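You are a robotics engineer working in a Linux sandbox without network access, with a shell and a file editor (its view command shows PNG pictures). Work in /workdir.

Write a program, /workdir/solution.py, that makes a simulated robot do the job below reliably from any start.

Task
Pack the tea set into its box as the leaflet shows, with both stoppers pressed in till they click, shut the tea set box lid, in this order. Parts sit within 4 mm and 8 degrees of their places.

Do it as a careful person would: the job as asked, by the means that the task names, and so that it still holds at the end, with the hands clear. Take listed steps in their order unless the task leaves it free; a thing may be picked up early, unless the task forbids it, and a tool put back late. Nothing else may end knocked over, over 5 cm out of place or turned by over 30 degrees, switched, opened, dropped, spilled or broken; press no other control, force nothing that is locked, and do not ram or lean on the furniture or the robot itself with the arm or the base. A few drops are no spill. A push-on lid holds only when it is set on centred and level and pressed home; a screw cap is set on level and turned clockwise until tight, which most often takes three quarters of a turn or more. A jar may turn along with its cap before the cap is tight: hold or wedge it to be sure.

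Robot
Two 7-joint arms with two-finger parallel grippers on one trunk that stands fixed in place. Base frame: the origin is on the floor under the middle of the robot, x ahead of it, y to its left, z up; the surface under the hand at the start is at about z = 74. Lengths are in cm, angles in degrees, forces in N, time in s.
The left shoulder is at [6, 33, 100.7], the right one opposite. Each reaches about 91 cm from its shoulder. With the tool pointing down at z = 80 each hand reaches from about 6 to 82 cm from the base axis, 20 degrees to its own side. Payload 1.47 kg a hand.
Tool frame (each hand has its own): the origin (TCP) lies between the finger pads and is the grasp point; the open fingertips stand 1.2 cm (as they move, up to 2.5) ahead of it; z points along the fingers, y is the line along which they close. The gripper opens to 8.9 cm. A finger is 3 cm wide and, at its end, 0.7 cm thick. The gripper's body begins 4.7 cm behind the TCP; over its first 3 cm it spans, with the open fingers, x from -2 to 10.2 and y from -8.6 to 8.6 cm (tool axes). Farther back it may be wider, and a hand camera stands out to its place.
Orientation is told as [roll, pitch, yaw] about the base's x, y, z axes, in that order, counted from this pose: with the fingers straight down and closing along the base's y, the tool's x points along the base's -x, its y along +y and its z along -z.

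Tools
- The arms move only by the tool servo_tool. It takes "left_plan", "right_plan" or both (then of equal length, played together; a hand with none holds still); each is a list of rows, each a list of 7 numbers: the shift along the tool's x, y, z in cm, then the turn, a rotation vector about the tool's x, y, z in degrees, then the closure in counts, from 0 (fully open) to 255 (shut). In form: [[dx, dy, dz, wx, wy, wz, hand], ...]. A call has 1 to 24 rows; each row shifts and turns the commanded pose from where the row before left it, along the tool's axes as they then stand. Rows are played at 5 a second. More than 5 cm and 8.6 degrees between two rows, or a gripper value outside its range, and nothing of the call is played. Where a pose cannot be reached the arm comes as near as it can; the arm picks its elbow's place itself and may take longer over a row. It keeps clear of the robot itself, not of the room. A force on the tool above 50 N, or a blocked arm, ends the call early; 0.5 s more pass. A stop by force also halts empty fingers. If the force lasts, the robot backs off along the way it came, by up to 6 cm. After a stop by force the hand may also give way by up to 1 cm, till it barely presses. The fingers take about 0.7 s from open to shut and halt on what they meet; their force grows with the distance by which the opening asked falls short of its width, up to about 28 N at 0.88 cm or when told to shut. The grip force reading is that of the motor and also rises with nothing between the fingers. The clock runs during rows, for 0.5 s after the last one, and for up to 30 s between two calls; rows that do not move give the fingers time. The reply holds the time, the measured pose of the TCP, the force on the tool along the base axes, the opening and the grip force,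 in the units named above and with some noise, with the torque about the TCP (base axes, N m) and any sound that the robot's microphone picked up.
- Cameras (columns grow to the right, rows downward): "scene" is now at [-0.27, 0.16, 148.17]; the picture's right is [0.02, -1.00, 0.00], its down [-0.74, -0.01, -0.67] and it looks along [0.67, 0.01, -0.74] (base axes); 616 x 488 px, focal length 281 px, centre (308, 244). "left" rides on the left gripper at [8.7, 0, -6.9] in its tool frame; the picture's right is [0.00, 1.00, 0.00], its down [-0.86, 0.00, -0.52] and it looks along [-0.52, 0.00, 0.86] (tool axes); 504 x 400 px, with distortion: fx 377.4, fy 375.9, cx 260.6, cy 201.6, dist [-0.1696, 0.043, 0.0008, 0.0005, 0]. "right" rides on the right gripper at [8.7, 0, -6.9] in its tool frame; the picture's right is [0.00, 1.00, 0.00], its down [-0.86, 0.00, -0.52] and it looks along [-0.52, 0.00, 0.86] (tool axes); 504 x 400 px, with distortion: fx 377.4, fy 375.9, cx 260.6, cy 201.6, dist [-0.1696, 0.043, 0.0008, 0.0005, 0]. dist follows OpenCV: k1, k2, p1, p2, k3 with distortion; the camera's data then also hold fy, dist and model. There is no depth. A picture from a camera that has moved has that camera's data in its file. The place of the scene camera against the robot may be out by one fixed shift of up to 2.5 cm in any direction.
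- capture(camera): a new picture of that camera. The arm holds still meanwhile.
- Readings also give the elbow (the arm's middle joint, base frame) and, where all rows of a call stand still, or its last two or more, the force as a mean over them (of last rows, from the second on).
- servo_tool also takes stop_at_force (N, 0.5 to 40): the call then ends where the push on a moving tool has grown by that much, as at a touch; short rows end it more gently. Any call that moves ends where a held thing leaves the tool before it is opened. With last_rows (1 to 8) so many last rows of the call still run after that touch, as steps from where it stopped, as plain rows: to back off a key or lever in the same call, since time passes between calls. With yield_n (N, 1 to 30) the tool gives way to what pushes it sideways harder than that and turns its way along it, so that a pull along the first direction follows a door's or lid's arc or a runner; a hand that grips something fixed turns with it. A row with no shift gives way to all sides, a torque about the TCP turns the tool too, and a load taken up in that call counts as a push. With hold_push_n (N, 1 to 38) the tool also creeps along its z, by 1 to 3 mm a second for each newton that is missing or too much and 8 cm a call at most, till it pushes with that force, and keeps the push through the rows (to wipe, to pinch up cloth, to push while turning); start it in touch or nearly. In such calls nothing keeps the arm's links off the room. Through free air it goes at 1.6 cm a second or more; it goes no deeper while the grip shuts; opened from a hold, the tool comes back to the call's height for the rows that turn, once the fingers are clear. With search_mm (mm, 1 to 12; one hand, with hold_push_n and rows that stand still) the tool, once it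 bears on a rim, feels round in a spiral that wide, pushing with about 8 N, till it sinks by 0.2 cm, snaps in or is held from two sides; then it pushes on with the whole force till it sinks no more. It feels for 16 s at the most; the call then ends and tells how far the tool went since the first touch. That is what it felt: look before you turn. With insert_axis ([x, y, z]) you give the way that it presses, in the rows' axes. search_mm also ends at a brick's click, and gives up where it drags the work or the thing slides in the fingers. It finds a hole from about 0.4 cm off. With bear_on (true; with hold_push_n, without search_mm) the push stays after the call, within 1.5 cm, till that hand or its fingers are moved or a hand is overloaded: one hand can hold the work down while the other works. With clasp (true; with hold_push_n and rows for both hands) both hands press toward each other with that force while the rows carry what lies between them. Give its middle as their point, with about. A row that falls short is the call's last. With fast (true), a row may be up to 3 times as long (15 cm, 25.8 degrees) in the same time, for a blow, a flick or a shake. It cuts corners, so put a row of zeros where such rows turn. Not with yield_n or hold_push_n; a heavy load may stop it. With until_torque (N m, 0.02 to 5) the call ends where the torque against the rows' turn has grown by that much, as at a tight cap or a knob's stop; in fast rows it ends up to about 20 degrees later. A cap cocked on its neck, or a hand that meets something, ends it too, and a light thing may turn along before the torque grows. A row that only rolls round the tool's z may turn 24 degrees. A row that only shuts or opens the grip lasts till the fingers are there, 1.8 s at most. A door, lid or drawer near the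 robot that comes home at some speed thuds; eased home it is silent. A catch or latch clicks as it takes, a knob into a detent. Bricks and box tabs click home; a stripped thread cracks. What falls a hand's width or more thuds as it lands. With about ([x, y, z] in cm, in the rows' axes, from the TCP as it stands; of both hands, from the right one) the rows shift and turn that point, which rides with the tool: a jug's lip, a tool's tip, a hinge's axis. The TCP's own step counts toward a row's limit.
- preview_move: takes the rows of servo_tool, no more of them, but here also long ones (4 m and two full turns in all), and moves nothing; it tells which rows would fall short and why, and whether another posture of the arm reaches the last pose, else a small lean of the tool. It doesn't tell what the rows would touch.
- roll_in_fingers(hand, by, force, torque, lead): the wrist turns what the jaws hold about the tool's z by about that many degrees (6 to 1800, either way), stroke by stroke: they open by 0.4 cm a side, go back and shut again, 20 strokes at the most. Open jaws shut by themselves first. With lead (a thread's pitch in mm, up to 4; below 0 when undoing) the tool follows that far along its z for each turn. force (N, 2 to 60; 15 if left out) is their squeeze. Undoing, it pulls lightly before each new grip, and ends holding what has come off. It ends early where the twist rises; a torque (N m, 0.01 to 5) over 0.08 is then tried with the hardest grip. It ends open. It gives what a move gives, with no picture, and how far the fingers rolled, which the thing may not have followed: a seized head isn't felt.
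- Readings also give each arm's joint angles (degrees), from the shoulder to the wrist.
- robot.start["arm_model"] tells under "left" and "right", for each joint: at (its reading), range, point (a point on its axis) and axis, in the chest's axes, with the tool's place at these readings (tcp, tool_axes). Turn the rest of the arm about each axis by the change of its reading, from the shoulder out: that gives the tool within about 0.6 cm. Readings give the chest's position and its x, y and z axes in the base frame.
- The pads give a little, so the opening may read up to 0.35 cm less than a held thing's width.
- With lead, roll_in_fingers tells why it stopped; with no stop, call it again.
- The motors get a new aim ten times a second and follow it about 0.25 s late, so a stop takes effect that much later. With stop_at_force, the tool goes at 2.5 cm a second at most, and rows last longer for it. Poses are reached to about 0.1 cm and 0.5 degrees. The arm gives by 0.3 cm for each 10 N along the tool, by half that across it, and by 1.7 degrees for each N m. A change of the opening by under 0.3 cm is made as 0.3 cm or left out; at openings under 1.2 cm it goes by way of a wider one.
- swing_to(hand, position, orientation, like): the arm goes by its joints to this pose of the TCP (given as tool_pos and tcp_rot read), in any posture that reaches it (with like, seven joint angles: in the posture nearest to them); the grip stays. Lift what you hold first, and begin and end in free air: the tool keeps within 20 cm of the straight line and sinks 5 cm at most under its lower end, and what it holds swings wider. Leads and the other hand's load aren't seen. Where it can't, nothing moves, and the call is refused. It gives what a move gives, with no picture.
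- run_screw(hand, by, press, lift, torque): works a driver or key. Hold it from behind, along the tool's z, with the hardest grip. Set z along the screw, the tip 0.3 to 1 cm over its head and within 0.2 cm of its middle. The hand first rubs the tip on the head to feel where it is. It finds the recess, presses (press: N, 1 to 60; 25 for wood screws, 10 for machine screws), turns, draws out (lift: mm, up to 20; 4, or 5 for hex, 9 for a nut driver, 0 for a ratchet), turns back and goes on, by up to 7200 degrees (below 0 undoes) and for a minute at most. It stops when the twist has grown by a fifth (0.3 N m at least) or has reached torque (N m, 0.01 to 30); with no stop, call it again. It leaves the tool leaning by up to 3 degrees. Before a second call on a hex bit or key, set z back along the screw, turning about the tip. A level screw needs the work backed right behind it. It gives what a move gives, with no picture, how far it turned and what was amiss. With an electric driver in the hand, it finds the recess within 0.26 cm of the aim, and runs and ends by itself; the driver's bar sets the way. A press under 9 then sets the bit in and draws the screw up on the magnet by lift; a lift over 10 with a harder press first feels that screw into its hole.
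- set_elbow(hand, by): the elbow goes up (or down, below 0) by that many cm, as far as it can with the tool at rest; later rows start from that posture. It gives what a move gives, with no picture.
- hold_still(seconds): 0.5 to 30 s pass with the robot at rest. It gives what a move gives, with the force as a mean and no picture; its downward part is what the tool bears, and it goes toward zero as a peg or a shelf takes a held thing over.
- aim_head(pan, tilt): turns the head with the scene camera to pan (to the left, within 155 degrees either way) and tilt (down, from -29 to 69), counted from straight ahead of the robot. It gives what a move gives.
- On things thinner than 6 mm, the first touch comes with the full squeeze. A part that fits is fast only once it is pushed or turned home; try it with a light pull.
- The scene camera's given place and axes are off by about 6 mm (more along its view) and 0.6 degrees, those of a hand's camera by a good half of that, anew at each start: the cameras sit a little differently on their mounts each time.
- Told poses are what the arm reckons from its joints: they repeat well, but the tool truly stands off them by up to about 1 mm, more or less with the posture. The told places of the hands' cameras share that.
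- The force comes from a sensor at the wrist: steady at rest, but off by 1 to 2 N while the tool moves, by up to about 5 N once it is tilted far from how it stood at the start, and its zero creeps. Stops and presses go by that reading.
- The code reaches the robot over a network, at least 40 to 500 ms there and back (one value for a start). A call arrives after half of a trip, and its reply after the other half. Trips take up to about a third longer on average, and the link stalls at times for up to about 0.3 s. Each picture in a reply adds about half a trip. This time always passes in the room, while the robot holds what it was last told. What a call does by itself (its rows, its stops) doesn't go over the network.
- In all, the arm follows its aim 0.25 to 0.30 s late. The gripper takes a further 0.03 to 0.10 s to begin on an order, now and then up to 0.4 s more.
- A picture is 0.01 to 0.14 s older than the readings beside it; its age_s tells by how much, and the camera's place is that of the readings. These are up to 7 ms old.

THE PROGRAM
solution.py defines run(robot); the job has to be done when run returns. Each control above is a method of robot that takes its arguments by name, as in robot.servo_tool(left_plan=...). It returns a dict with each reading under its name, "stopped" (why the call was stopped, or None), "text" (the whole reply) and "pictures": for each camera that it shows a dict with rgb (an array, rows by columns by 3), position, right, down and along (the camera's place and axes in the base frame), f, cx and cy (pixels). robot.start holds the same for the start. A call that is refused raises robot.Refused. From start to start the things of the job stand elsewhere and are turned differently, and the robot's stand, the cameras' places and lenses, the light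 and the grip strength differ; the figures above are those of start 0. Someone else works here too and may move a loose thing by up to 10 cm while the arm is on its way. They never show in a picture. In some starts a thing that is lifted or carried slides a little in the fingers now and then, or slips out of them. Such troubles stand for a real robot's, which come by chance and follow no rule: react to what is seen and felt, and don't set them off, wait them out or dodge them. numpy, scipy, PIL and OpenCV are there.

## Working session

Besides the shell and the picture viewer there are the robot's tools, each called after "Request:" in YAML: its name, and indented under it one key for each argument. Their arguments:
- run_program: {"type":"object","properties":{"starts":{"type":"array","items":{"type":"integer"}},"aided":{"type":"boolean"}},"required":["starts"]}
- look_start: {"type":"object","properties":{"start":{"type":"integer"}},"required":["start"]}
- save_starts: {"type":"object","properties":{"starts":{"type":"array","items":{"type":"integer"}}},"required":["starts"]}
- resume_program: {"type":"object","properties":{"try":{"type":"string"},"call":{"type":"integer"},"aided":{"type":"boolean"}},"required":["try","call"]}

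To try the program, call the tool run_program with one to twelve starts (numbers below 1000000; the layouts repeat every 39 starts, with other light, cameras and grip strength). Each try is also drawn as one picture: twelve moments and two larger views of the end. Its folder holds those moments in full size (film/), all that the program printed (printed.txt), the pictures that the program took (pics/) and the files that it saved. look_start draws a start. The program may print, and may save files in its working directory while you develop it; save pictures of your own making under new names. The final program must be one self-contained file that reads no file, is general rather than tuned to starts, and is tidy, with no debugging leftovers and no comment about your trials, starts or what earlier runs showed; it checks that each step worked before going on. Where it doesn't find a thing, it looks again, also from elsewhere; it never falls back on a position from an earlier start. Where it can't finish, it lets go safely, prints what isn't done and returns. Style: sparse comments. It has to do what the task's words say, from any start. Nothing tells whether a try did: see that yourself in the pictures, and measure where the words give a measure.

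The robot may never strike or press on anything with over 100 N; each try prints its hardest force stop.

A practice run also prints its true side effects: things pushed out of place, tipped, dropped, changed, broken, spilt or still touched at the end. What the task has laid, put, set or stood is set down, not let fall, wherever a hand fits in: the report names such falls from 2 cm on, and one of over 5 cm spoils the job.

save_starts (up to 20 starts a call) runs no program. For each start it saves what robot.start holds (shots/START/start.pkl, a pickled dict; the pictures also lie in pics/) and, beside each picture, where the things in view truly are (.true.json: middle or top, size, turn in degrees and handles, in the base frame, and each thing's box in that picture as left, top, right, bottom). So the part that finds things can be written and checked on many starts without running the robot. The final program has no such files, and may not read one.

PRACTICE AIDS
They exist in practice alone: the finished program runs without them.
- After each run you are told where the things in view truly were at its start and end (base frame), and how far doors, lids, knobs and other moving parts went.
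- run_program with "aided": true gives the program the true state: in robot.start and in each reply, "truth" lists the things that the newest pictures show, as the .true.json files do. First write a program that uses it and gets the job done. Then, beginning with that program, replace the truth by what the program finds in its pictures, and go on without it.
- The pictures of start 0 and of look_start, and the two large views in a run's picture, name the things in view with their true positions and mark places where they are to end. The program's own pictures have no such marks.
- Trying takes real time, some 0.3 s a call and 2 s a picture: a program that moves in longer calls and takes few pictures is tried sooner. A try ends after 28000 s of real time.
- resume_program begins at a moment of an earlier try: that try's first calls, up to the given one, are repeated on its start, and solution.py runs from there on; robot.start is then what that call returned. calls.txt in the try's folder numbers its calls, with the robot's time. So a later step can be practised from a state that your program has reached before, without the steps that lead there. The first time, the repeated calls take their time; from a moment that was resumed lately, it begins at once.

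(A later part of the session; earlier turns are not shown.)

```bash
cd /workdir/dev; cat > c38.py <<'EOF'
from ed import *
cut(B,'    def swing(self, posture):','    def play(','''    def swing(self, posture, halvings=3):
        """Move by the joints or, after a bump, gently in rows. Gives the reason if the move was stopped."""
        joints, T = posture
        steps = list(zip(*self.chain.sweep(self.posture, posture)))
        self.trail.append(self.state)
        if self.bumped or not halvings:
            stopped = self.follow([pose for _, pose in steps[1:]] + [T], stop_at_force=12)
        else:
            try:
                stopped = self.take_in(self.robot.swing_to(
                    hand=self.side, position=T[:3, 3].tolist(), like=np.degrees(joints).tolist(),
                    orientation=Rotation.from_matrix(T[:3, :3] @ DOWN).as_euler('xyz', degrees=True).tolist()))
            except self.robot.Refused:
                return self.swing(steps[len(steps) // 2], halvings - 1) or self.swing(posture, halvings - 1)
            self.aimed = self.pose if stopped else T
        self.bumped = bool(stopped) and (self.load is None or self.holds_load())
        return stopped

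    def back_off(self):
        """Go a little way back toward where the last swing began."""
        back = (self.trail[-1] - self.state)[:3]
        self.line(shifted(self.state, back * min(1, 4 / (norm(back) + 0.01))), stop_at_force=12)

''')
sub(B,"self.sounds, self.bumped = '', None","self.sounds, self.bumped = '', False")
cut(G,'''        for posture in self.planner.route(arm, goal):''','''        arm.grip(opening)
''','''        route = self.planner.route(arm, goal)
        for _ in range(30):
            joints, pose = route.pop(0)
            stopped = arm.swing((joints, pose))
            if arm.heard('thud') and self.world.angle and not (self.planner.holds or self.world.in_doubt):
                self.world.in_doubt = True
                raise Mishap('something has fallen, perhaps the lid')
            if stopped or norm(arm.pose[:3, 3] - pose[:3, 3]) > 1.5:
                raise Mishap(f'the {arm.side} hand did not arrive: {stopped}')
            if not route:
                return arm.grip(opening)
            if np.abs(arm.posture[0] - joints).max() > 0.3:
                route = self.planner.route(arm, goal)
        raise Mishap(f'the {arm.side} hand did not arrive')
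@@''')
sub(G,'''@@        arm.grip(opening)
''','')
sub(G,"return [arm for arm in self.arms if arm not in self.planner.holds]","return [arm for arm in self.arms if arm not in self.planner.holds and arm.load is None]")
cut(G,'''        if arm.load is None:
            return
        part, way = self.origins[arm]''','    def seek(','''        for _ in range(3):
            if arm.holds_load():
                part, way = self.origins[arm]
                with suppress(Mishap):
                    self.go(arm, shifted(way.take, UP * HOVER))
                    self.set_down(arm, part, way.take)
            if arm.holds_load():
                arm.back_off()
        if arm.load and not arm.holds_load():
            lost, arm.load = replace(self.origins[arm][0], pose=arm.pose @ arm.load.pose), None
            self.seek(arm, lost)

''')
sub(G,'''        part.pose = frame([*pose[:2, 3], TABLE], yaw_of(pose) if part.kind.period else 0)''',
'''        height = TABLE if self.world.on_table(pose[:3, 3]) else part.at[2]
        part.pose = frame([*pose[:2, 3], height], yaw_of(pose) if part.kind.period else 0)''')
sub(G,'''            self.attempt(self.recover, arm)
        self.attempt(self.raise_lid)
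''','''            self.attempt(self.recover, arm)
            if arm.load:
                self.attempt(arm.line, shifted(arm.state, UP * (TABLE - arm.state[2])), 0.5, stop_at_force=3)
                self.attempt(arm.let_go)
        self.attempt(self.raise_lid)
''')
sub(G,'''    def attempt(self, step, *arguments):''','''    def attempt(self, step, *arguments, **options):''')
sub(G,'''            step(*arguments)
''','''            step(*arguments, **options)
''')
sub(T,'''            out = getattr(s.r, name)(**k); s.n += 1;''','''            try: out = getattr(s.r, name)(**k)
            except s.Refused as e: _say('   REFUSED', name, str(e)[:80]); raise
            s.n += 1;''')
EOF
python3 c38.py; sh build.sh; cat > q1.py <<'EOF'
from fa import *
import sol_all as S
for pat in ('04','05'):
  for run,last,kind,level,old,lean,ps,w,views,point in cases(pat):
    if level: continue
    seats=[w.seat_pose(s) for s in w.empty_seats() if s.kind is kind and norm(w.seat_pose(s)[:3,3]-point)<6]
    vs=[v.but(solids=v.solids+[w.foam()]) for v in views]
    w.on_table=lambda p:False
    T,m=w.fit_fallen(views,kind,point)
    tr=[t for p in ps for t in p['truth'] if t['name'].endswith(kind.name.split()[-1]) and norm(np.array(t['centre'])-point)<7]
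    t=min(tr,key=lambda t:norm(np.array(t['centre'])-apply(T,UP*kind.height/2)),default=None)
    print(run,last,kind.name,'best %.2f/%d'%(m,lean_of(T)),t and t['tilt'])
    for s in seats:
        for turn in ((0,) if kind.round else (0,180)):
            for spread in ((1,1,1,15,15,15),(.2,.2,.1,2,2,5)):
                (P,mm),=any_way_up(vs,kind,[s@frame(turn=turn)],spread,(0.6,0.4,0.25,0.15))
                print('     seat',turn,spread[0],'%.2f/%d'%(mm,lean_of(P)),(P-s)[:3,3].round(1))
EOF
./py q1.py
```

```text
040_start48 76 black caddy best 0.12/66 None
046_start4 33 pitcher best 0.94/1 0
     seat 0 1 0.94/1 [0.1 0.  0.2]
     seat 0 0.2 0.92/1 [0.1 0.  0.1]
048_start141 45 black stopper best 0.99/2 None
     seat 0 1 0.99/2 [-0.2 -0.2 -0.1]
     seat 0 0.2 0.93/2 [-0.2 -0.2 -0.1]
053_start173 28 white caddy best 0.69/33 34
     seat 0 1 0.28/0 [-0.1 -0.1  0.5]
     seat 0 0.2 0.21/2 [ 0.1 -0.   0.1]
053_start173 82 white caddy best 0.95/32 33
     seat 0 1 0.22/2 [ 0.  -0.   0.5]
     seat 0 0.2 0.18/1 [-0.1  0.   0.1]
053_start173 138 white caddy best 0.96/32 33
     seat 0 1 0.32/3 [-0.4  0.2  0.2]
     seat 0 0.2 0.30/1 [-0.3  0.2  0.1]
053_start174 39 black stopper best 1.18/1 None
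     seat 0 1 0.46/8 [ 0.3 -0.2 -0.8]
     seat 0 0.2 0.39/0 [-0.   0.  -0.1]
053_start177 36 pot best 0.55/25 0
     seat 0 1 0.53/0 [ 0.1 -0.1  0. ]
     seat 0 0.2 0.53/0 [ 0.1 -0.1  0. ]
053_start177 79 pot best 0.86/0 0
     seat 0 1 0.86/0 [-0.  -0.1  0. ]
     seat 0 0.2 0.80/0 [-0.  -0.2  0. ]
053_start177 82 pot best 0.80/0 0
     seat 0 1 0.80/0 [-0.  -0.1  0.1]
     seat 0 0.2 0.76/0 [ 0.  -0.1  0.1]
053_start177 127 pot best 0.81/0 0
     seat 0 1 0.81/0 [-0.  -0.1  0. ]
     seat 0 0.2 0.81/0 [-0.  -0.1  0. ]
```

```bash
cd /workdir/dev; cat > c39.py <<'EOF'
from ed import *
cut(E,'''        fits = any_way_up(views, kind, starts, (1, 1, 1, 15''','''    def sunk(''','''
        def merit(fitted):
            pose, match = fitted
            seated = lean_of(pose) < 8 and any(norm((pose - seat)[:3, 3]) < 0.5 for seat in seats)
            return match + 0.15 * seated - self.sunk(apply(pose, kind.body))

        return max(any_way_up(views, kind, starts, (1, 1, 1, 15, 15, 15), (0.6, 0.4, 0.25, 0.15)), key=merit)

''')
EOF
python3 c39.py; cat build.sh; sh build.sh; cat > inject.py <<'EOF'

_LIMIT.update(pics=260, prints=16)
_carry = _Packer.carry
_INJ = dict(rng=None, left=2)
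def _carry2(self, way):
    _carry(self, way)
    w, arm = self.world, way.arm
    rng = _INJ['rng'] = _INJ['rng'] or np.random.default_rng(int(1e3 * abs(w.box[0, 3] * w.box[1, 3])))
    if _INJ['left'] and w.in_box(way.put[:3]) and rng.random() < 0.2:
        _INJ['left'] -= 1
        if rng.random() < 0.65:
            for _ in range(30):
                s = shifted(arm.state, np.r_[rng.uniform(-9, 9, 2), rng.uniform(0, 2)])
                if self.planner.room(arm, s[None], arm.opening + 2, arm.load)[0] > 0.5 and w.in_box((tool_frame(s) @ arm.load.pose)[:3, 3]):
                    self.go(arm, s); break
        o = arm.opening; _print('INJECT', arm.load.kind.name, self.robot.n, apply(inverse(w.box), (arm.pose @ arm.load.pose)[:3, 3]).round(1))
        arm.grip(min(o + SQUEEZE + 1.0, OPEN)); arm.play(np.zeros((2, 6))); arm.grip(o)
        raise Mishap('injected slip')
_Packer.carry = _carry2
EOF
cat inject.py >> ../solution.py; (./py mock.py > mock.out 2>&1 &)
```

```text
#!/bin/sh
cd /workdir; cat src/*.py > solution.py; [ "$1" = final ] || cat dev/trace.py >> solution.py; python3 -c "import ast;ast.parse(open('solution.py').read())"
```

Request:
run_program:
  starts: [182,183,184,185,186,187]
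  aided: true

```text
start 182: the program ran to its end; ended at 1619 s after 1050 calls; force stops 0; side effects: gs pet on the floor; picture: runs/055_start182/film.png
truly, at the start (base frame, cm): tea set box middle [72.0, -0.9, 75.8], turned -91.0 degrees; celadon pot middle [72.7, 32.5, 76.4], turned 60.0 degrees; celadon pot lid middle [51.9, 8.4, 75.4], turned 6.0 degrees; celadon pitcher middle [60.0, -42.7, 76.6], turned 7.0 degrees; celadon strainer middle [41.3, -28.8, 75.2], turned 16.0 degrees; small caddy middle [61.5, 31.2, 76.5], turned 119.0 degrees; small caddy middle [61.2, -33.9, 76.5], turned -179.0 degrees; celadon cup middle [55.7, 22.3, 75.5], turned 107.0 degrees; celadon cup middle [47.4, 29.3, 75.5], turned 150.0 degrees; celadon cup middle [46.0, 20.5, 75.5], turned 134.0 degrees; celadon cup middle [46.3, -37.9, 75.5], turned -33.0 degrees; celadon cup middle [44.8, 4.0, 75.5], turned -101.0 degrees; celadon cup middle [55.6, -23.3, 75.5], turned 76.0 degrees; clay tea pet middle [52.1, 39.6, 75.4], turned 109.0 degrees; clay lid rest middle [73.3, -44.8, 75.3], turned 102.0 degrees; bamboo scoop middle [74.7, -32.2, 74.7], turned -110.0 degrees
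truly, at the end (base frame, cm): tea set box middle [67.0, -1.2, 75.8], turned -88.0 degrees; celadon pot middle [72.8, 2.7, 77.2], turned -89.0 degrees; celadon pot lid middle [72.8, 1.9, 80.0], turned -87.0 degrees; celadon pitcher middle [73.3, -7.1, 77.4], turned -89.0 degrees; celadon strainer middle [41.3, -28.8, 75.2], turned 16.0 degrees; small caddy middle [72.6, 12.7, 77.3], turned 88.0 degrees; small caddy middle [73.6, -14.8, 77.3], turned -173.0 degrees; celadon cup middle [59.6, 7.3, 77.4], turned 108.0 degrees; celadon cup middle [60.1, -4.4, 77.4], turned 152.0 degrees; celadon cup middle [59.8, 1.5, 77.4], turned 137.0 degrees; celadon cup middle [60.4, -16.1, 77.4], turned -31.0 degrees; celadon cup middle [59.4, 13.1, 77.4], turned -99.0 degrees; celadon cup middle [60.2, -10.2, 77.4], turned 78.0 degrees; clay lid rest middle [66.7, -13.2, 77.5], turned 135.0 degrees; bamboo scoop middle [65.9, -1.8, 77.5], turned -88.0 degrees; caddy stopper middle [72.6, 12.7, 80.1], turned 165.0 degrees
INJECT white caddy 51 [16.4 -1.6  5.5]
[54] Setback: injected slip
[110] Setback: lifting the pitcher was stopped: stopped in row 5 (right hand): the held thing left the tool; the commanded pose is now the measured one
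[162] Setback: the pitcher does not sit well
[180] Setback: the pitcher does not sit well
[198] Setback: the pitcher does not sit well
[205] Setback: lifting the pitcher was stopped: stopped in row 5 (right hand): the held thing left the tool; the commanded pose is now the measured one
[235] Setback: the pitcher does not sit well
INJECT lid rest 316 [3.7 1.2 6.5]
[319] Setback: injected slip
[374] Setback: lifting the tea pet was stopped: stopped in row 5 (left hand): the held thing left the tool; the commanded pose is now the measured one
[391] Setback: lifting the tea pet was stopped: stopped in row 5 (left hand): the held thing left the tool; the commanded pose is now the measured one
[495] Setback: the fingers missed the lid
[528] Setback: the fingers missed the lid
[637] Setback: the fingers missed the lid
[735] Setback: the fingers missed the lid
[948] Setback: no tea pet was found
[1049] Setback: the pitcher cannot be reached
aborted
calls 1050 pics 224 cpu 151

start 183: the program ran to its end; ended at 1213 s after 775 calls; force stops 0; side effects: none; picture: runs/055_start183/film.png
truly, at the start (base frame, cm): tea set box middle [43.8, 7.7, 75.8], turned -86.0 degrees; celadon pot middle [52.7, 45.9, 76.4], turned -97.0 degrees; celadon pot lid middle [37.1, 37.1, 75.4], turned -90.0 degrees; celadon strainer middle [60.9, -24.3, 75.2], turned 178.0 degrees; small caddy middle [43.8, 38.5, 76.5], turned 178.0 degrees; small caddy middle [51.2, -25.5, 76.5], turned -152.0 degrees; celadon cup middle [42.5, 47.6, 75.5], turned 67.0 degrees; celadon cup middle [27.6, 34.0, 75.5], turned -33.0 degrees; celadon cup middle [23.2, 4.2, 75.5], turned -115.0 degrees; celadon cup middle [28.4, -35.4, 75.5], turned -35.0 degrees; celadon cup middle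 [23.1, -12.0, 75.5], turned -171.0 degrees; clay tea pet middle [24.7, 49.0, 75.4], turned 146.0 degrees; clay lid rest middle [42.3, -19.6, 75.3], turned -112.0 degrees; bamboo scoop middle [50.4, -38.9, 74.7], turned -121.0 degrees; caddy stopper middle [33.0, -17.1, 75.1], turned 103.0 degrees; tea set box lid middle [61.7, 8.9, 87.3], turned to 108.0 degrees (shut 0.0, open 108.0)
truly, at the end (base frame, cm): tea set box middle [43.9, 7.7, 75.8], turned -86.0 degrees; celadon pot middle [49.7, 11.7, 77.2], turned -86.0 degrees; celadon pot lid middle [49.8, 11.0, 80.0], turned -87.0 degrees; celadon pitcher middle [50.3, 2.1, 77.4], turned -86.0 degrees; celadon strainer middle [50.4, 2.1, 80.2], turned 167.0 degrees; small caddy middle [49.0, 21.9, 77.3], turned -163.0 degrees; small caddy middle [50.9, -5.7, 77.3], turned -163.0 degrees; celadon cup middle [36.3, 16.0, 77.4], turned 56.0 degrees; celadon cup middle [61.8, 21.7, 75.5], turned 58.0 degrees; celadon cup middle [37.9, -7.4, 77.4], turned -46.0 degrees; celadon cup middle [35.9, 21.9, 77.4], turned -101.0 degrees; celadon cup middle [37.5, -1.5, 77.4], turned -26.0 degrees; celadon cup middle [36.6, 10.1, 77.4], turned -167.0 degrees; clay tea pet middle [42.3, 19.6, 77.6], turned -175.0 degrees; clay lid rest middle [37.6, 4.2, 77.5], turned -48.0 degrees; bamboo scoop middle [42.7, 7.1, 77.5], turned -86.0 degrees
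truly, parts that move: tea set box lid turns from 0 (shut) to 108 (open) degrees: 108 at the start, 108 to 108 on the way, 108 at the end
INJECT lid rest 267 [ 3.7 -9.2  8.1]
[270] Setback: injected slip
[288] Setback: the lid rest cannot be reached
[288] Setback: the lid rest cannot be reached
[288] Setback: the lid rest cannot be reached
[288] Setback: the lid rest cannot be reached
[293] Setback: the lid rest cannot be reached
[296] Setback: the lid rest cannot be reached
INJECT cup 348 [-13.6  -9.1   7.5]
[351] Setback: injected slip
[472] Setback: the cup does not go into its place
[512] Setback: the cup does not go into its place
[556] Setback: the cup does not go into its place
[597] Setback: the cup does not go into its place
[639] Setback: the cup does not go into its place
[685] Setback: the cup does not go into its place
[726] Setback: the cup does not go into its place
[773] Setback: the lid rest cannot be reached
aborted
calls 774 pics 151 cpu 109

start 184: the program ran to its end; ended at 811 s after 439 calls; force stops 0; side effects: none; picture: runs/055_start184/film.png
truly, at the start (base frame, cm): tea set box middle [45.9, -6.6, 75.8], turned -93.0 degrees; celadon pot middle [60.2, 23.6, 76.4], turned 110.0 degrees; celadon pot lid middle [49.2, 19.2, 75.4], turned 99.0 degrees; celadon pitcher middle [56.3, -34.0, 76.6], turned -176.0 degrees; celadon strainer middle [54.1, -43.5, 75.2], turned -98.0 degrees; small caddy middle [47.8, 32.0, 76.5], turned 163.0 degrees; small caddy middle [30.6, -51.8, 76.5], turned 70.0 degrees; celadon cup middle [29.1, 11.2, 75.5], turned 103.0 degrees; celadon cup middle [38.2, 30.8, 75.5], turned 87.0 degrees; celadon cup middle [29.6, 20.7, 75.5], turned 65.0 degrees; celadon cup middle [32.5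, -39.8, 75.5], turned 117.0 degrees; celadon cup middle [39.7, -49.3, 75.5], turned -31.0 degrees; celadon cup middle [36.8, -31.1, 75.5], turned -24.0 degrees; clay tea pet middle [29.9, 31.3, 75.4], turned 114.0 degrees; clay lid rest middle [58.8, -51.4, 75.3], turned -93.0 degrees; bamboo scoop middle [64.9, -36.1, 74.7], turned -91.0 degrees
truly, at the end (base frame, cm): tea set box middle [45.9, -6.6, 75.8], turned -92.0 degrees; celadon pot middle [52.0, -3.2, 77.2], turned -92.0 degrees; celadon pot lid middle [52.0, -3.8, 80.0], turned -93.0 degrees; celadon pitcher middle [51.6, -12.9, 77.4], turned -92.0 degrees; celadon strainer middle [51.7, -13.0, 80.2], turned -100.0 degrees; celadon cup middle [39.0, -3.3, 77.4], turned 39.0 degrees; celadon cup middle [39.2, 2.5, 77.4], turned 63.0 degrees; clay tea pet middle [45.6, 5.4, 77.6], turned 88.0 degrees; clay lid rest middle [44.4, -18.5, 77.5], turned -95.0 degrees; bamboo scoop middle [44.5, -7.0, 77.5], turned -93.0 degrees; tea set box lid middle [45.8, -6.6, 81.1], turned to -0.0 degrees (shut 0.0, open 108.0); cup box middle [35.5, -64.5, 76.2], turned -87.0 degrees; tea brick middle [45.0, -64.5, 75.3], turned -87.0 degrees
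truly, parts that move: tea set box lid turns from 0 (shut) to 108 (open) degrees: -0 at the start, -0 to -0 on the way, -0 at the end
[238] Setback: the tea pet is not where it was seen
INJECT cup 266 [-7.3 -7.6  6.2]
[269] Setback: injected slip
INJECT cup 385 [14.7 -7.1  5.9]
[388] Setback: injected slip
[439] The tea set is packed and the lid is shut.
calls 439 pics 90 cpu 61

start 185: the program ran to its end; ended at 649 s after 408 calls; force stops 0; side effects: none; picture: runs/055_start185/film.png
truly, at the start (base frame, cm): tea set box middle [50.0, -1.0, 75.8], turned -90.0 degrees; celadon pot middle [73.7, 30.4, 76.4], turned 27.0 degrees; celadon pot lid middle [69.4, 21.0, 75.4], turned -92.0 degrees; celadon pitcher middle [53.7, -26.4, 76.6], turned 78.0 degrees; celadon strainer middle [62.2, -29.6, 75.2], turned 101.0 degrees; small caddy middle [34.4, 12.3, 76.5], turned -10.0 degrees; small caddy middle [46.7, -40.8, 76.5], turned 178.0 degrees; celadon cup middle [57.7, 33.6, 75.5], turned 164.0 degrees; celadon cup middle [45.2, 35.5, 75.5], turned -124.0 degrees; celadon cup middle [37.8, 22.4, 75.5], turned 1.0 degrees; celadon cup middle [33.9, 0.2, 75.5], turned 86.0 degrees; celadon cup middle [42.8, -32.9, 75.5], turned 91.0 degrees; celadon cup middle [33.2, -23.2, 75.5], turned 64.0 degrees; clay tea pet middle [35.6, 35.7, 75.4], turned 147.0 degrees; clay lid rest middle [36.7, -42.9, 75.3], turned 101.0 degrees; bamboo scoop middle [58.1, -46.2, 74.7], turned -172.0 degrees
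truly, at the end (base frame, cm): tea set box middle [50.0, -1.0, 75.8], turned -90.0 degrees; celadon pitcher middle [56.0, -7.2, 77.4], turned -90.0 degrees; small caddy middle [56.0, -14.7, 77.3], turned 178.0 degrees; celadon cup middle [43.0, -3.9, 77.4], turned -155.0 degrees; celadon cup middle [42.8, -15.7, 77.4], turned 90.0 degrees; celadon cup middle [42.9, -9.7, 77.4], turned 79.0 degrees; clay lid rest middle [49.1, -13.0, 77.5], turned 101.0 degrees; bamboo scoop middle [48.7, -1.5, 77.5], turned -90.0 degrees; tea set box lid middle [49.9, -1.0, 81.1], turned to -0.0 degrees (shut 0.0, open 108.0); cup box middle [40.5, -59.5, 76.2], turned -87.0 degrees; tea brick middle [50.0, -59.5, 75.3], turned -87.0 degrees
truly, parts that move: tea set box lid turns from 0 (shut) to 108 (open) degrees: -0 at the start, -0 to -0 on the way, -0 at the end
INJECT pitcher 84 [6.  6.  4.7]
[87] Setback: injected slip
INJECT strainer 182 [6.1 6.  9. ]
[185] Setback: injected slip
[268] Setback: the tea pet is not where it was seen
[408] The tea set is packed and the lid is shut.
calls 408 pics 83 cpu 51

start 186: the program ran to its end; ended at 633 s after 428 calls; force stops 0; side effects: none; picture: runs/055_start186/film.png
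truly, at the start (base frame, cm): tea set box middle [58.1, -1.0, 75.8], turned -95.0 degrees; celadon pot middle [73.7, 31.2, 76.4], turned -111.0 degrees; celadon pot lid middle [41.8, 36.4, 75.4], turned 150.0 degrees; celadon pitcher middle [62.2, -27.2, 76.6], turned -43.0 degrees; celadon strainer middle [70.6, -46.9, 75.2], turned -173.0 degrees; small caddy middle [62.8, 36.1, 76.5], turned 65.0 degrees; small caddy middle [39.8, -45.2, 76.5], turned -76.0 degrees; celadon cup middle [50.6, 23.4, 75.5], turned 92.0 degrees; celadon cup middle [61.8, 22.8, 75.5], turned 85.0 degrees; celadon cup middle [42.1, 28.5, 75.5], turned 100.0 degrees; celadon cup middle [40.2, -17.0, 75.5], turned 26.0 degrees; celadon cup middle [41.5, -36.5, 75.5], turned 20.0 degrees; celadon cup middle [43.7, -27.6, 75.5], turned 143.0 degrees; clay tea pet middle [49.9, 37.5, 75.4], turned 168.0 degrees; clay lid rest middle [54.1, -48.4, 75.3], turned -148.0 degrees; bamboo scoop middle [72.2, -27.9, 74.7], turned 77.0 degrees
truly, at the end (base frame, cm): tea set box middle [58.1, -1.0, 75.8], turned -95.0 degrees; celadon pot middle [64.5, 2.2, 77.2], turned -93.0 degrees; celadon pitcher middle [63.5, -7.6, 77.4], turned -94.0 degrees; small caddy middle [62.8, -15.1, 77.3], turned -81.0 degrees; celadon cup middle [51.3, 2.6, 77.4], turned 101.0 degrees; celadon cup middle [51.8, 8.5, 77.4], turned 154.0 degrees; celadon cup middle [50.9, -3.2, 77.4], turned 51.0 degrees; celadon cup middle [49.9, -14.9, 77.4], turned 136.0 degrees; clay lid rest middle [56.2, -12.8, 77.5], turned -136.0 degrees; bamboo scoop middle [56.9, -1.3, 77.5], turned 85.0 degrees; tea set box lid middle [58.1, -1.0, 81.1], turned to -0.0 degrees (shut 0.0, open 108.0); cup box middle [45.5, -59.5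, 76.2], turned -87.0 degrees
truly, parts that move: tea set box lid turns from 0 (shut) to 108 (open) degrees: -0 at the start, -0 to -0 on the way, -0 at the end
INJECT white stopper 120 [17.4  5.5 10.6]
[123] Setback: injected slip
INJECT white stopper 150 [13.7  6.1  9. ]
[153] Setback: injected slip
[253] Setback: the lid rest is not where it was seen
[255] Setback: the lid rest is not where it was seen
[428] The tea set is packed and the lid is shut.
calls 428 pics 92 cpu 51

start 187: the program ran to its end; ended at 674 s after 359 calls; force stops 0; side effects: gs box lid is still touched; picture: runs/055_start187/film.png
truly, at the start (base frame, cm): tea set box middle [60.9, 14.5, 75.8], turned -6.0 degrees; celadon pot middle [66.2, 48.4, 76.4], turned 133.0 degrees; celadon pitcher middle [33.8, -5.6, 76.6], turned 0.0 degrees; celadon strainer middle [54.8, -15.0, 75.2], turned -15.0 degrees; small caddy middle [40.5, 37.5, 76.5], turned 166.0 degrees; small caddy middle [51.8, -26.4, 76.5], turned -74.0 degrees; celadon cup middle [33.8, 12.1, 75.5], turned 24.0 degrees; celadon cup middle [34.5, 22.6, 75.5], turned 100.0 degrees; celadon cup middle [30.7, 38.6, 75.5], turned 154.0 degrees; celadon cup middle [41.8, -33.6, 75.5], turned 101.0 degrees; celadon cup middle [37.9, -18.8, 75.5], turned -5.0 degrees; celadon cup middle [44.8, -9.5, 75.5], turned -20.0 degrees; clay tea pet middle [51.7, 48.7, 75.4], turned 80.0 degrees; clay lid rest middle [34.0, -30.0, 75.3], turned -113.0 degrees; bamboo scoop middle [66.9, -10.8, 74.7], turned -102.0 degrees; caddy stopper middle [64.9, -26.8, 75.1], turned -134.0 degrees
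truly, at the end (base frame, cm): tea set box middle [61.8, 4.9, 75.8], turned -5.0 degrees; celadon pot lid middle [51.9, 33.3, 75.4], turned 166.0 degrees; celadon cup middle [33.8, 12.1, 75.5], turned 24.0 degrees; celadon cup middle [34.5, 22.6, 75.5], turned 100.0 degrees; celadon cup middle [30.7, 38.6, 75.5], turned 154.0 degrees; celadon cup middle [41.8, -33.6, 75.5], turned 101.0 degrees; celadon cup middle [37.9, -18.8, 75.5], turned -5.0 degrees; celadon cup middle [44.8, -9.5, 75.5], turned -20.0 degrees; clay tea pet middle [51.7, 48.7, 75.4], turned 80.0 degrees; clay lid rest middle [34.0, -30.0, 75.3], turned -113.0 degrees; bamboo scoop middle [66.9, -12.4, 74.7], turned -100.0 degrees; tea set box lid middle [62.0, 6.6, 84.6], turned to 19.1 degrees (shut 0.0, open 108.0); leaflet middle [82.3, -28.8, 87.3], turned -89.0 degrees; cup box middle [40.5, -44.5, 76.2], turned -87.0 degrees; brown carton left bottom flap middle [40.8, -63.0, 74.8], turned to 0.0 degrees (shut 90.0, open 0.0); tea brick middle [50.0, -44.5, 75.3], turned -87.0 degrees
truly, parts that move: tea set box lid turns from 0 (shut) to 108 (open) degrees: 108 at the start, 19 to 108 on the way, 19.1 at the end; brown carton left bottom flap turns from 90 (shut) to 0 (open) degrees: 0 at the start, 0 to 0 on the way, 0 at the end; brown carton front bottom flap turns from 90 (shut) to 0 (open) degrees: 0 at the start, 0 to 0 on the way, 0 at the end
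[71] Setback: the black caddy is not where it was seen
INJECT strainer 188 [ 3.8 -2.3  9. ]
[191] Setback: injected slip
INJECT strainer 236 [13.9  8.7  9.5]
[239] Setback: injected slip
[343] Setback: the lid got away from the hand
[347] Setback: the left hand did not arrive: None
[348] Setback: the left hand did not arrive: None
[349] Setback: the left hand did not arrive: None
[350] Setback: the left hand did not arrive: None
[351] Setback: the left hand did not arrive: None
[352] Setback: the left hand did not arrive: None
[353] Setback: the left hand did not arrive: None
[354] Setback: the left hand did not arrive: None
[355] Setback: the left hand did not arrive: None
[356] Setback: the left hand did not arrive: None
[357] Setback: the left hand did not arrive: None
[358] Setback: the left hand did not arrive: None
aborted
calls 359 pics 85 cpu 51
```

```bash
cd /workdir; cat dev/mock.out; sh dev/tr.sh 055_start187 318 350 215
```

```text
0 calls 314 pics 46 cpu 36 lid 0 LEFT ['pot'] S:pot lidx2 | Lr20 | Ll0 | !314 The tea set is packed and the lid is shut.
1 calls 280 pics 45 cpu 29 lid 0 LEFT ['pot'] S:pot | Lr0 | !280 The tea set is packed and the lid is shut.
2 calls 271 pics 43 cpu 28 lid 0 LEFT ['pot'] Lr0 | !271 The tea set is packed and the lid is shut.
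3 calls 298 pics 46 cpu 26 lid 0 LEFT ['pot'] S:pitcher | S:scoop | hook r -25 | Lr92 | Ll0 | !298 The tea set is packed and the lid is shut.
4 calls 284 pics 45 cpu 30 lid 0 LEFT ['pot'] S:scoop | Lr0 | !284 The tea set is packed and the lid is shut.
5 calls 290 pics 49 cpu 34 lid 0 LEFT ['pot'] S:scoop | hook r -15 | Ll0 | !290 The tea set is packed and the lid is shut.
6 calls 326 pics 53 cpu 49 lid 0 LEFT ['pot'] S:potx2 | Lr45 | Ll0 | !326 The tea set is packed and the lid is shut.
7 calls 347 pics 52 cpu 41 lid 0 LEFT ['pot'] S:white caddy | S:white stopperx2 | Lr45 | S:cupx2 | Ll0 | !347 The tea set is packed and the lid is shut.
8 calls 349 pics 51 cpu 46 lid 0 LEFT ['pot', 'cup'] S:black stopper | S:pot lidx2 | Lr20 | Lr0 | !349 The tea set is packed and the lid is shut.
9 calls 304 pics 44 cpu 32 lid 0 LEFT ['pot'] S:cupx2 | Lr45 | Ll0 | !304 The tea set is packed and the lid is shut.
10 calls 328 pics 49 cpu 40 lid 0 LEFT ['pot'] S:scoop | S:tea petx2 | Lr20 | Ll0 | !328 The tea set is packed and the lid is shut.
11 calls 285 pics 43 cpu 31 lid 0 LEFT ['pot'] Lr92 | Ll0 | !285 The tea set is packed and the lid is shut.
12 calls 311 pics 50 cpu 43 lid 0 LEFT ['pot'] S:black caddyx2 | Lr20 | Lr0 | !311 The tea set is packed and the lid is shut.
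13 calls 292 pics 54 cpu 31 lid 0 LEFT ['pot'] Ll0 | !292 The tea set is packed and the lid is shut.
14 calls 342 pics 58 cpu 45 lid 0 LEFT ['pot'] S:potx2 | Lr20 | S:scoopx3 | hook r -20 | Ll0 | !342 The tea set is packed and the lid is shut.
15 calls 369 pics 55 cpu 56 lid 0 LEFT ['pot'] S:white caddy | S:pot | S:tea petx2 | Ll60x2 | Lr45 | Ll108 | Lr0 | !369 The tea set is packed and the lid is shut.
16 calls 310 pics 46 cpu 44 lid 0 LEFT ['pot'] S:pitcherx2 | Ll45 | Ll0 | unreached [36. -1. 79.  0. 40.]x2 | !310 The tea set is packed and the lid is shut.
17 calls 265 pics 42 cpu 24 lid 0 LEFT ['pot'] Ll0 | !265 The tea set is packed and the lid is shut.
18 calls 267 pics 44 cpu 25 lid 0 LEFT ['pot'] Ll0 | !267 The tea set is packed and the lid is shut.
19 calls 354 pics 52 cpu 42 lid 0 LEFT ['pot'] S:pitcherx2 | Ll20 | S:cup | S:lid rest | Ll0 | !354 The tea set is packed and the lid is shut.
20 calls 347 pics 49 cpu 35 lid 0 LEFT ['pot'] S:pitcher | S:white stopperx2 | Ll20 | Ll0 | !347 The tea set is packed and the lid is shut.
21 calls 274 pics 42 cpu 27 lid 0 LEFT ['pot'] Ll0 | !274 The tea set is packed and the lid is shut.
22 calls 317 pics 47 cpu 43 lid 0 LEFT ['pot'] S:pot lidx2 | Lr45 | Lr0 | !317 The tea set is packed and the lid is shut.
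23 calls 332 pics 50 cpu 48 lid 0 LEFT ['pot'] S:white caddyx2 | Ll20 | S:pitcher | Ll0 | !332 The tea set is packed and the lid is shut.
24 calls 264 pics 42 cpu 26 lid 0 LEFT ['pot'] Ll0 | !264 The tea set is packed and the lid is shut.
25 calls 375 pics 55 cpu 46 lid 0 LEFT ['pot'] S:scoopx7 | Ll20 | stroke r | S:cup | Ll45 | hook r -30 | Lr0 | unreached [46.  4. 79.  0. 40.]x2 | !375 The tea set is packed and the lid is shut.
26 calls 277 pics 42 cpu 28 lid 0 LEFT ['pot'] Lr92 | Ll0 | !277 The tea set is packed and the lid is shut.
27 calls 323 pics 46 cpu 50 lid 0 LEFT ['pot'] S:pitcherx2 | Lr20 | S:cup | Ll0 | !323 The tea set is packed and the lid is shut.
28 calls 276 pics 47 cpu 31 lid 0 LEFT ['pot'] Lr0 | !276 The tea set is packed and the lid is shut.
29 calls 269 pics 41 cpu 30 lid 0 LEFT ['pot'] Ll0 | unreached [36. -1. 79.  0. 40.]x2 | !269 The tea set is packed and the lid is shut.
30 calls 273 pics 42 cpu 29 lid 0 LEFT ['pot'] Lr0 | unreached [44.  0. 79. -5. 40.]x2 | !273 The tea set is packed and the lid is shut.
31 calls 326 pics 48 cpu 41 lid 0 LEFT ['pot'] S:black stopper | S:pot lidx2 | Lr20 | Ll0 | !326 The tea set is packed and the lid is shut.
32 calls 406 pics 78 cpu 51 lid 0 LEFT ['pot'] S:pitcherx2 | Ll20 | Lr20 | S:pot lid | Ll0 | !406 The tea set is packed and the lid is shut.
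33 calls 322 pics 47 cpu 38 lid 0 LEFT ['pot'] S:strainerx2 | Ll20 | Lr0 | !322 The tea set is packed and the lid is shut.
34 calls 322 pics 46 cpu 29 lid 0 LEFT ['pot'] S:cupx2 | Lr20 | Ll0 | !322 The tea set is packed and the lid is shut.
35 calls 285 pics 45 cpu 28 lid 0 LEFT ['pot'] S:scoop | Ll0 | !285 The tea set is packed and the lid is shut.
36 calls 280 pics 46 cpu 27 lid 0 LEFT ['pot'] S:pot lid | Ll0 | !280 The tea set is packed and the lid is shut.
37 calls 287 pics 43 cpu 26 lid 0 LEFT ['pot'] S:pot lid | Lr92 | Ll0 | !287 The tea set is packed and the lid is shut.
38 calls 357 pics 53 cpu 48 lid 0 LEFT ['pot'] S:pot lidx2 | Lr20 | S:scoopx3 | Ll45 | Lr0 | !357 The tea set is packed and the lid is shut.
318 PIC 80 left <genexpr>>survey>look>look
 ## note missing strainer | extra 
319 612 l travel>go>swing 0 [54.15 24.88 116.16] [0. 55.5 76.5] F [-0.4 -1. 0.] o 8.88 0.0 
320 615 l travel>go>swing 0 [62.46 65.82 86.8] [-0.2 60. 119.3] F [-0.1 -1. -0.2] o 8.88 0.0 
321 PIC 81 left <genexpr>>survey>look>look
 ## note missing strainer | extra 
322 619 l park>go>swing 0 [28.04 47.99 112.09] [0.2 9.9 -170.2] F [-0.4 -0.6 -0.4] o 8.88 0.1 
323 621 r travel>go>swing 0 [40.7 6.27 90.59] [0.1 31. -79.1] F [0.4 -0.5 0.] o 8.83 0.1 
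324 PIC 82 right <genexpr>>survey>look>look
 ## note missing strainer | extra 
325 624 r travel>go>grip 1 [40.73 6.23 90.6] [0.1 31. -79.2] F [0.3 -0.5 0.1] o 4.83 0.0 
326 627 r travel>go>swing 0 [62.51 28.18 103.15] [-0.3 67.9 -95.9] F [0.4 -0.5 0.] o 4.83 0.1 
327 PIC 83 right sight_lid>look>look
 ## follow_lid 108 106.25 [61.09 14.68] -5.8
328 629 r take_lid>align>line 3 [62.59 29.57 102.54] [-0.3 68. -95.9] F [0. -0.3 0.] o 4.83 0.0 
329 631 r lower_lid>take_lid>line 6 [62.84 31.87 101.62] [-0.3 68. -95.9] F [0.4 -0.2 0.] o 4.83 0.1 
330 633 r lower_lid>take_lid>grip 1 [62.82 31.89 101.61] [-0.4 68. -96.] F [0.8 0. 0.] o 3.2 17.5 
331 634 r lower_lid>swing_lid>lead_lid 3 [62.47 28.91 102.44] [-0.2 68.2 -95.7] F [-0.5 0.7 1.] o 3.2 16.5 
332 636 r lower_lid>swing_lid>lead_lid 3 [62.14 25.81 102.87] [0.1 68.1 -95.4] F [-0.1 0.5 0.7] o 3.2 16.4 
333 637 r lower_lid>swing_lid>lead_lid 3 [61.79 22.65 102.84] [0.1 68.1 -95.4] F [-0.4 0.6 0.5] o 3.17 15.9 
334 638 r lower_lid>swing_lid>lead_lid 3 [61.48 19.61 102.43] [0.2 68.1 -95.4] F [-1.6 0.3 0.4] o 3.2 16.2 
335 640 r lower_lid>swing_lid>lead_lid 3 [61.16 16.55 101.55] [0. 68. -95.6] F [-1.1 0.4 -0.3] o 3.17 16.4 
336 641 r lower_lid>swing_lid>lead_lid 3 [60.85 13.7 100.31] [-0.1 68. -95.7] F [0. 0.7 -1.1] o 3.2 16.7 
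337 643 r lower_lid>swing_lid>lead_lid 3 [60.56 11.05 98.71] [-0.1 66.2 -95.7] F [-1.1 0.1 0.1] o 3.2 17.0 
338 644 r lower_lid>swing_lid>lead_lid 3 [60.33 8.69 96.77] [-0.1 64. -95.7] F [-1.6 -0.4 0.3] o 3.2 17.0 
339 646 r lower_lid>swing_lid>lead_lid 3 [60.09 6.57 94.49] [-0.2 64. -95.8] F [-0.5 0. -0.5] o 3.2 17.1 
340 647 r lower_lid>swing_lid>lead_lid 3 [59.88 4.79 91.95] [-0.1 64. -95.7] F [0.3 2. -1.4] o 3.17 16.7 
341 649 r lower_lid>swing_lid>lead_lid 3 [59.61 3.75 90.09] [0.9 64.8 -94.2] F [-4.8 2. 10.8] o 2.72 4.8 
342 651 r check_lid>let_lid_go>grip 1 [59.61 3.83 90.27] [1.4 65.2 -93.5] F [0.4 -0.5 -0.1] o 4.8 0.0 
343 653 r check_lid>let_lid_go>line 5 [59.39 -0.24 91.04] [-1. 64.5 -96.6] F [0.4 0. -0.1] o 4.8 0.1 
!! Setback: the lid got away from the hand
344 656 r park>go>swing 0 [28.02 -48.03 111.97] [0.2 10.1 170.1] F [0.4 -0.4 0.1] o 4.8 0.0 
345 PIC 84 scene bring_lid_to>check_box>look_from_head
 ## check_box (0, ([61.04, 15.94]), -6.215703545483156)
346 659 l travel>go>grip 1 [28.02 48.03 111.98] [0.2 9.9 -170.2] F [-0.5 -0.9 -0.3] o 4.8 0.1 
347 662 l travel>go>swing 0 [59.41 2.92 89.83] [-3.8 -1.2 87.7] F [11.5 8.9 39.4] o 5.92 18.6 heard: pop 
!! Setback: the left hand did not arrive: None
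348 663 l travel>go>swing 0 [60.02 1.69 86.87] [-0.6 -2.2 84.] F [-3.3 3.5 38.1] o 8.0 10.1 
!! Setback: the left hand did not arrive: None
349 664 l travel>go>swing 0 [60.36 1.69 86.81] [-0.4 -2.3 83.8] F [-4.1 1.6 32.4] o 8.16 7.7 
!! Setback: the left hand did not arrive: None
350 665 l travel>go>swing 0 [60.32 1.63 86.86] [-0.4 -2.3 83.9] F [-8. 1.8 36.1] o 7.49 7.5 
!! Setback: the left hand did not arrive: None
```

View /workdir/runs/055_start187/film.png

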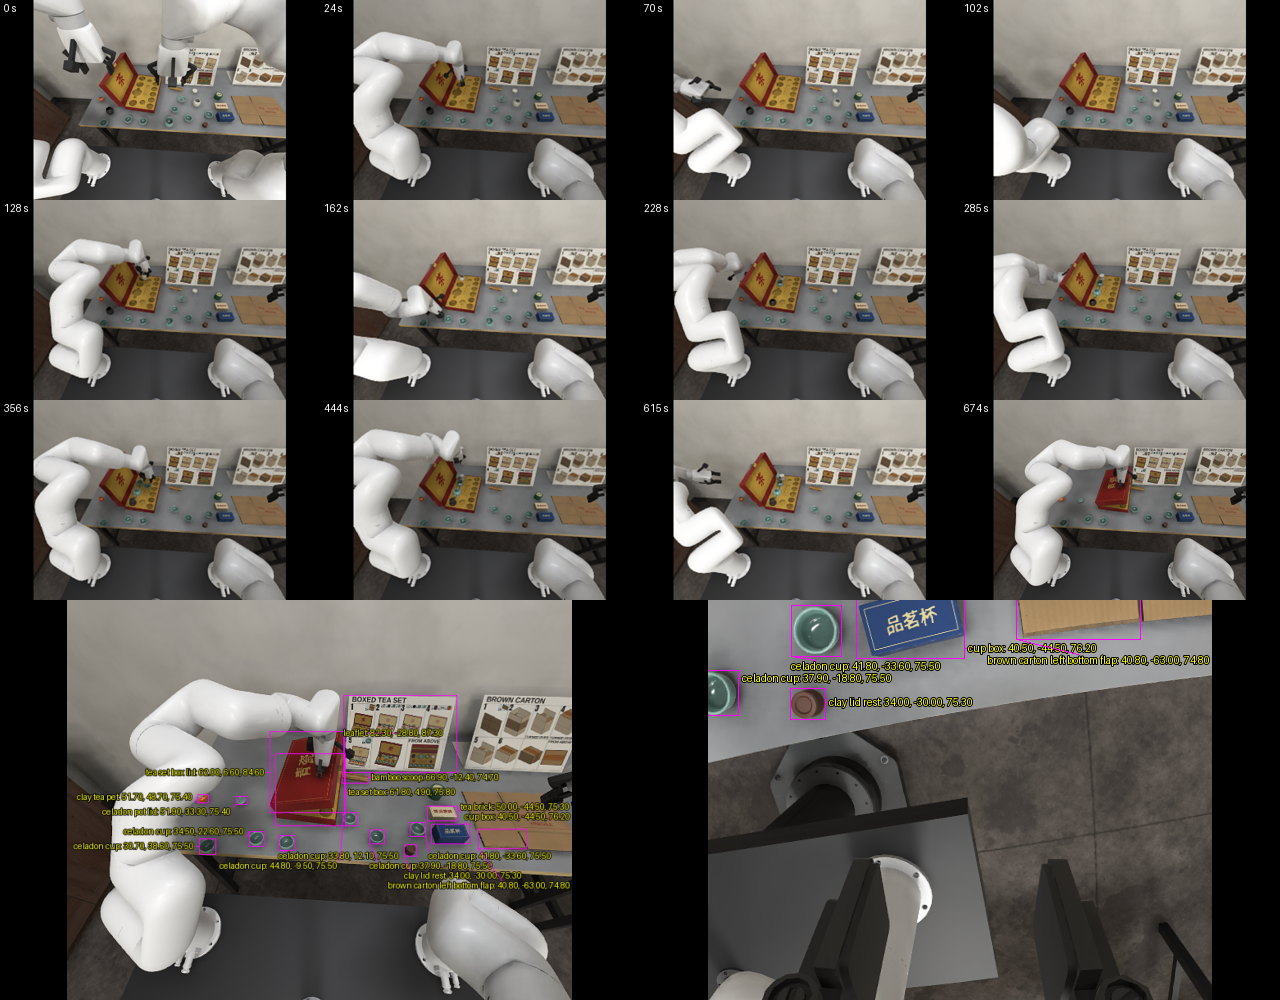

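```bash
cd /workdir; awk '/INJECT strainer 236/{f=1} f' runs/055_start187/trace.txt | grep -E "PIC|##|!!" | cut -c1-260 | head -30
```

```text
(no output)
```

```bash
cd /workdir; cat > dev/ev.sh <<'EOF'
#!/bin/sh
# events of a run between two calls
awk -v a=$2 -v b=$3 '/^[0-9]+ /{n=$1} n>=a && n<=b' /workdir/runs/$1/trace.txt | grep -E "PIC|##|!!|REFUSED" | sed 's/array//g; s/np.float64//g; s/  */ /g' | cut -c1-${4:-230}
EOF
sh dev/ev.sh 055_start187 236 275
```

```text
!! Setback: injected slip
243 PIC 55 left seek>close_up>look>look
 ## seek ('strainer', ([75.73, 21.95, 83.47]), [('celadon strainer', [75.1, 22.4, 80.4], 68), ('small caddy', [75.3, 18.9, 77.3], 0), ('caddy stopper', [75.3, 18.9, 80.1], 0)])
247 PIC 56 right <genexpr>>survey>look>look
 ## note missing strainer | extra 
250 PIC 57 left <genexpr>>survey>look>look
 ## note missing strainer | extra 
254 PIC 58 left <genexpr>>survey>look>look
 ## note missing strainer | extra 
257 PIC 59 left <genexpr>>survey>look>look
 ## note missing strainer | extra 
260 PIC 60 left <genexpr>>survey>look>look
 ## note missing strainer | extra 
263 PIC 61 left <genexpr>>survey>look>look
 ## note missing strainer | extra 
266 PIC 62 right <genexpr>>survey>look>look
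 ## note missing strainer | extra 
268 PIC 63 right <genexpr>>survey>look>look
 ## note missing strainer | extra 
272 PIC 64 left <genexpr>>survey>look>look
 ## note missing strainer | extra 
```

```bash
cd /workdir/dev; ./py v1.py 055_start187 1 55; cat v1.py | head -20
```

```text
from pics import *
import sys
P=pics(sys.argv[1]); k=float(sys.argv[2])
sheet([Canvas(P[int(i)],k).out(i) for i in sys.argv[3:]],3 if k<1.3 else 2)
```

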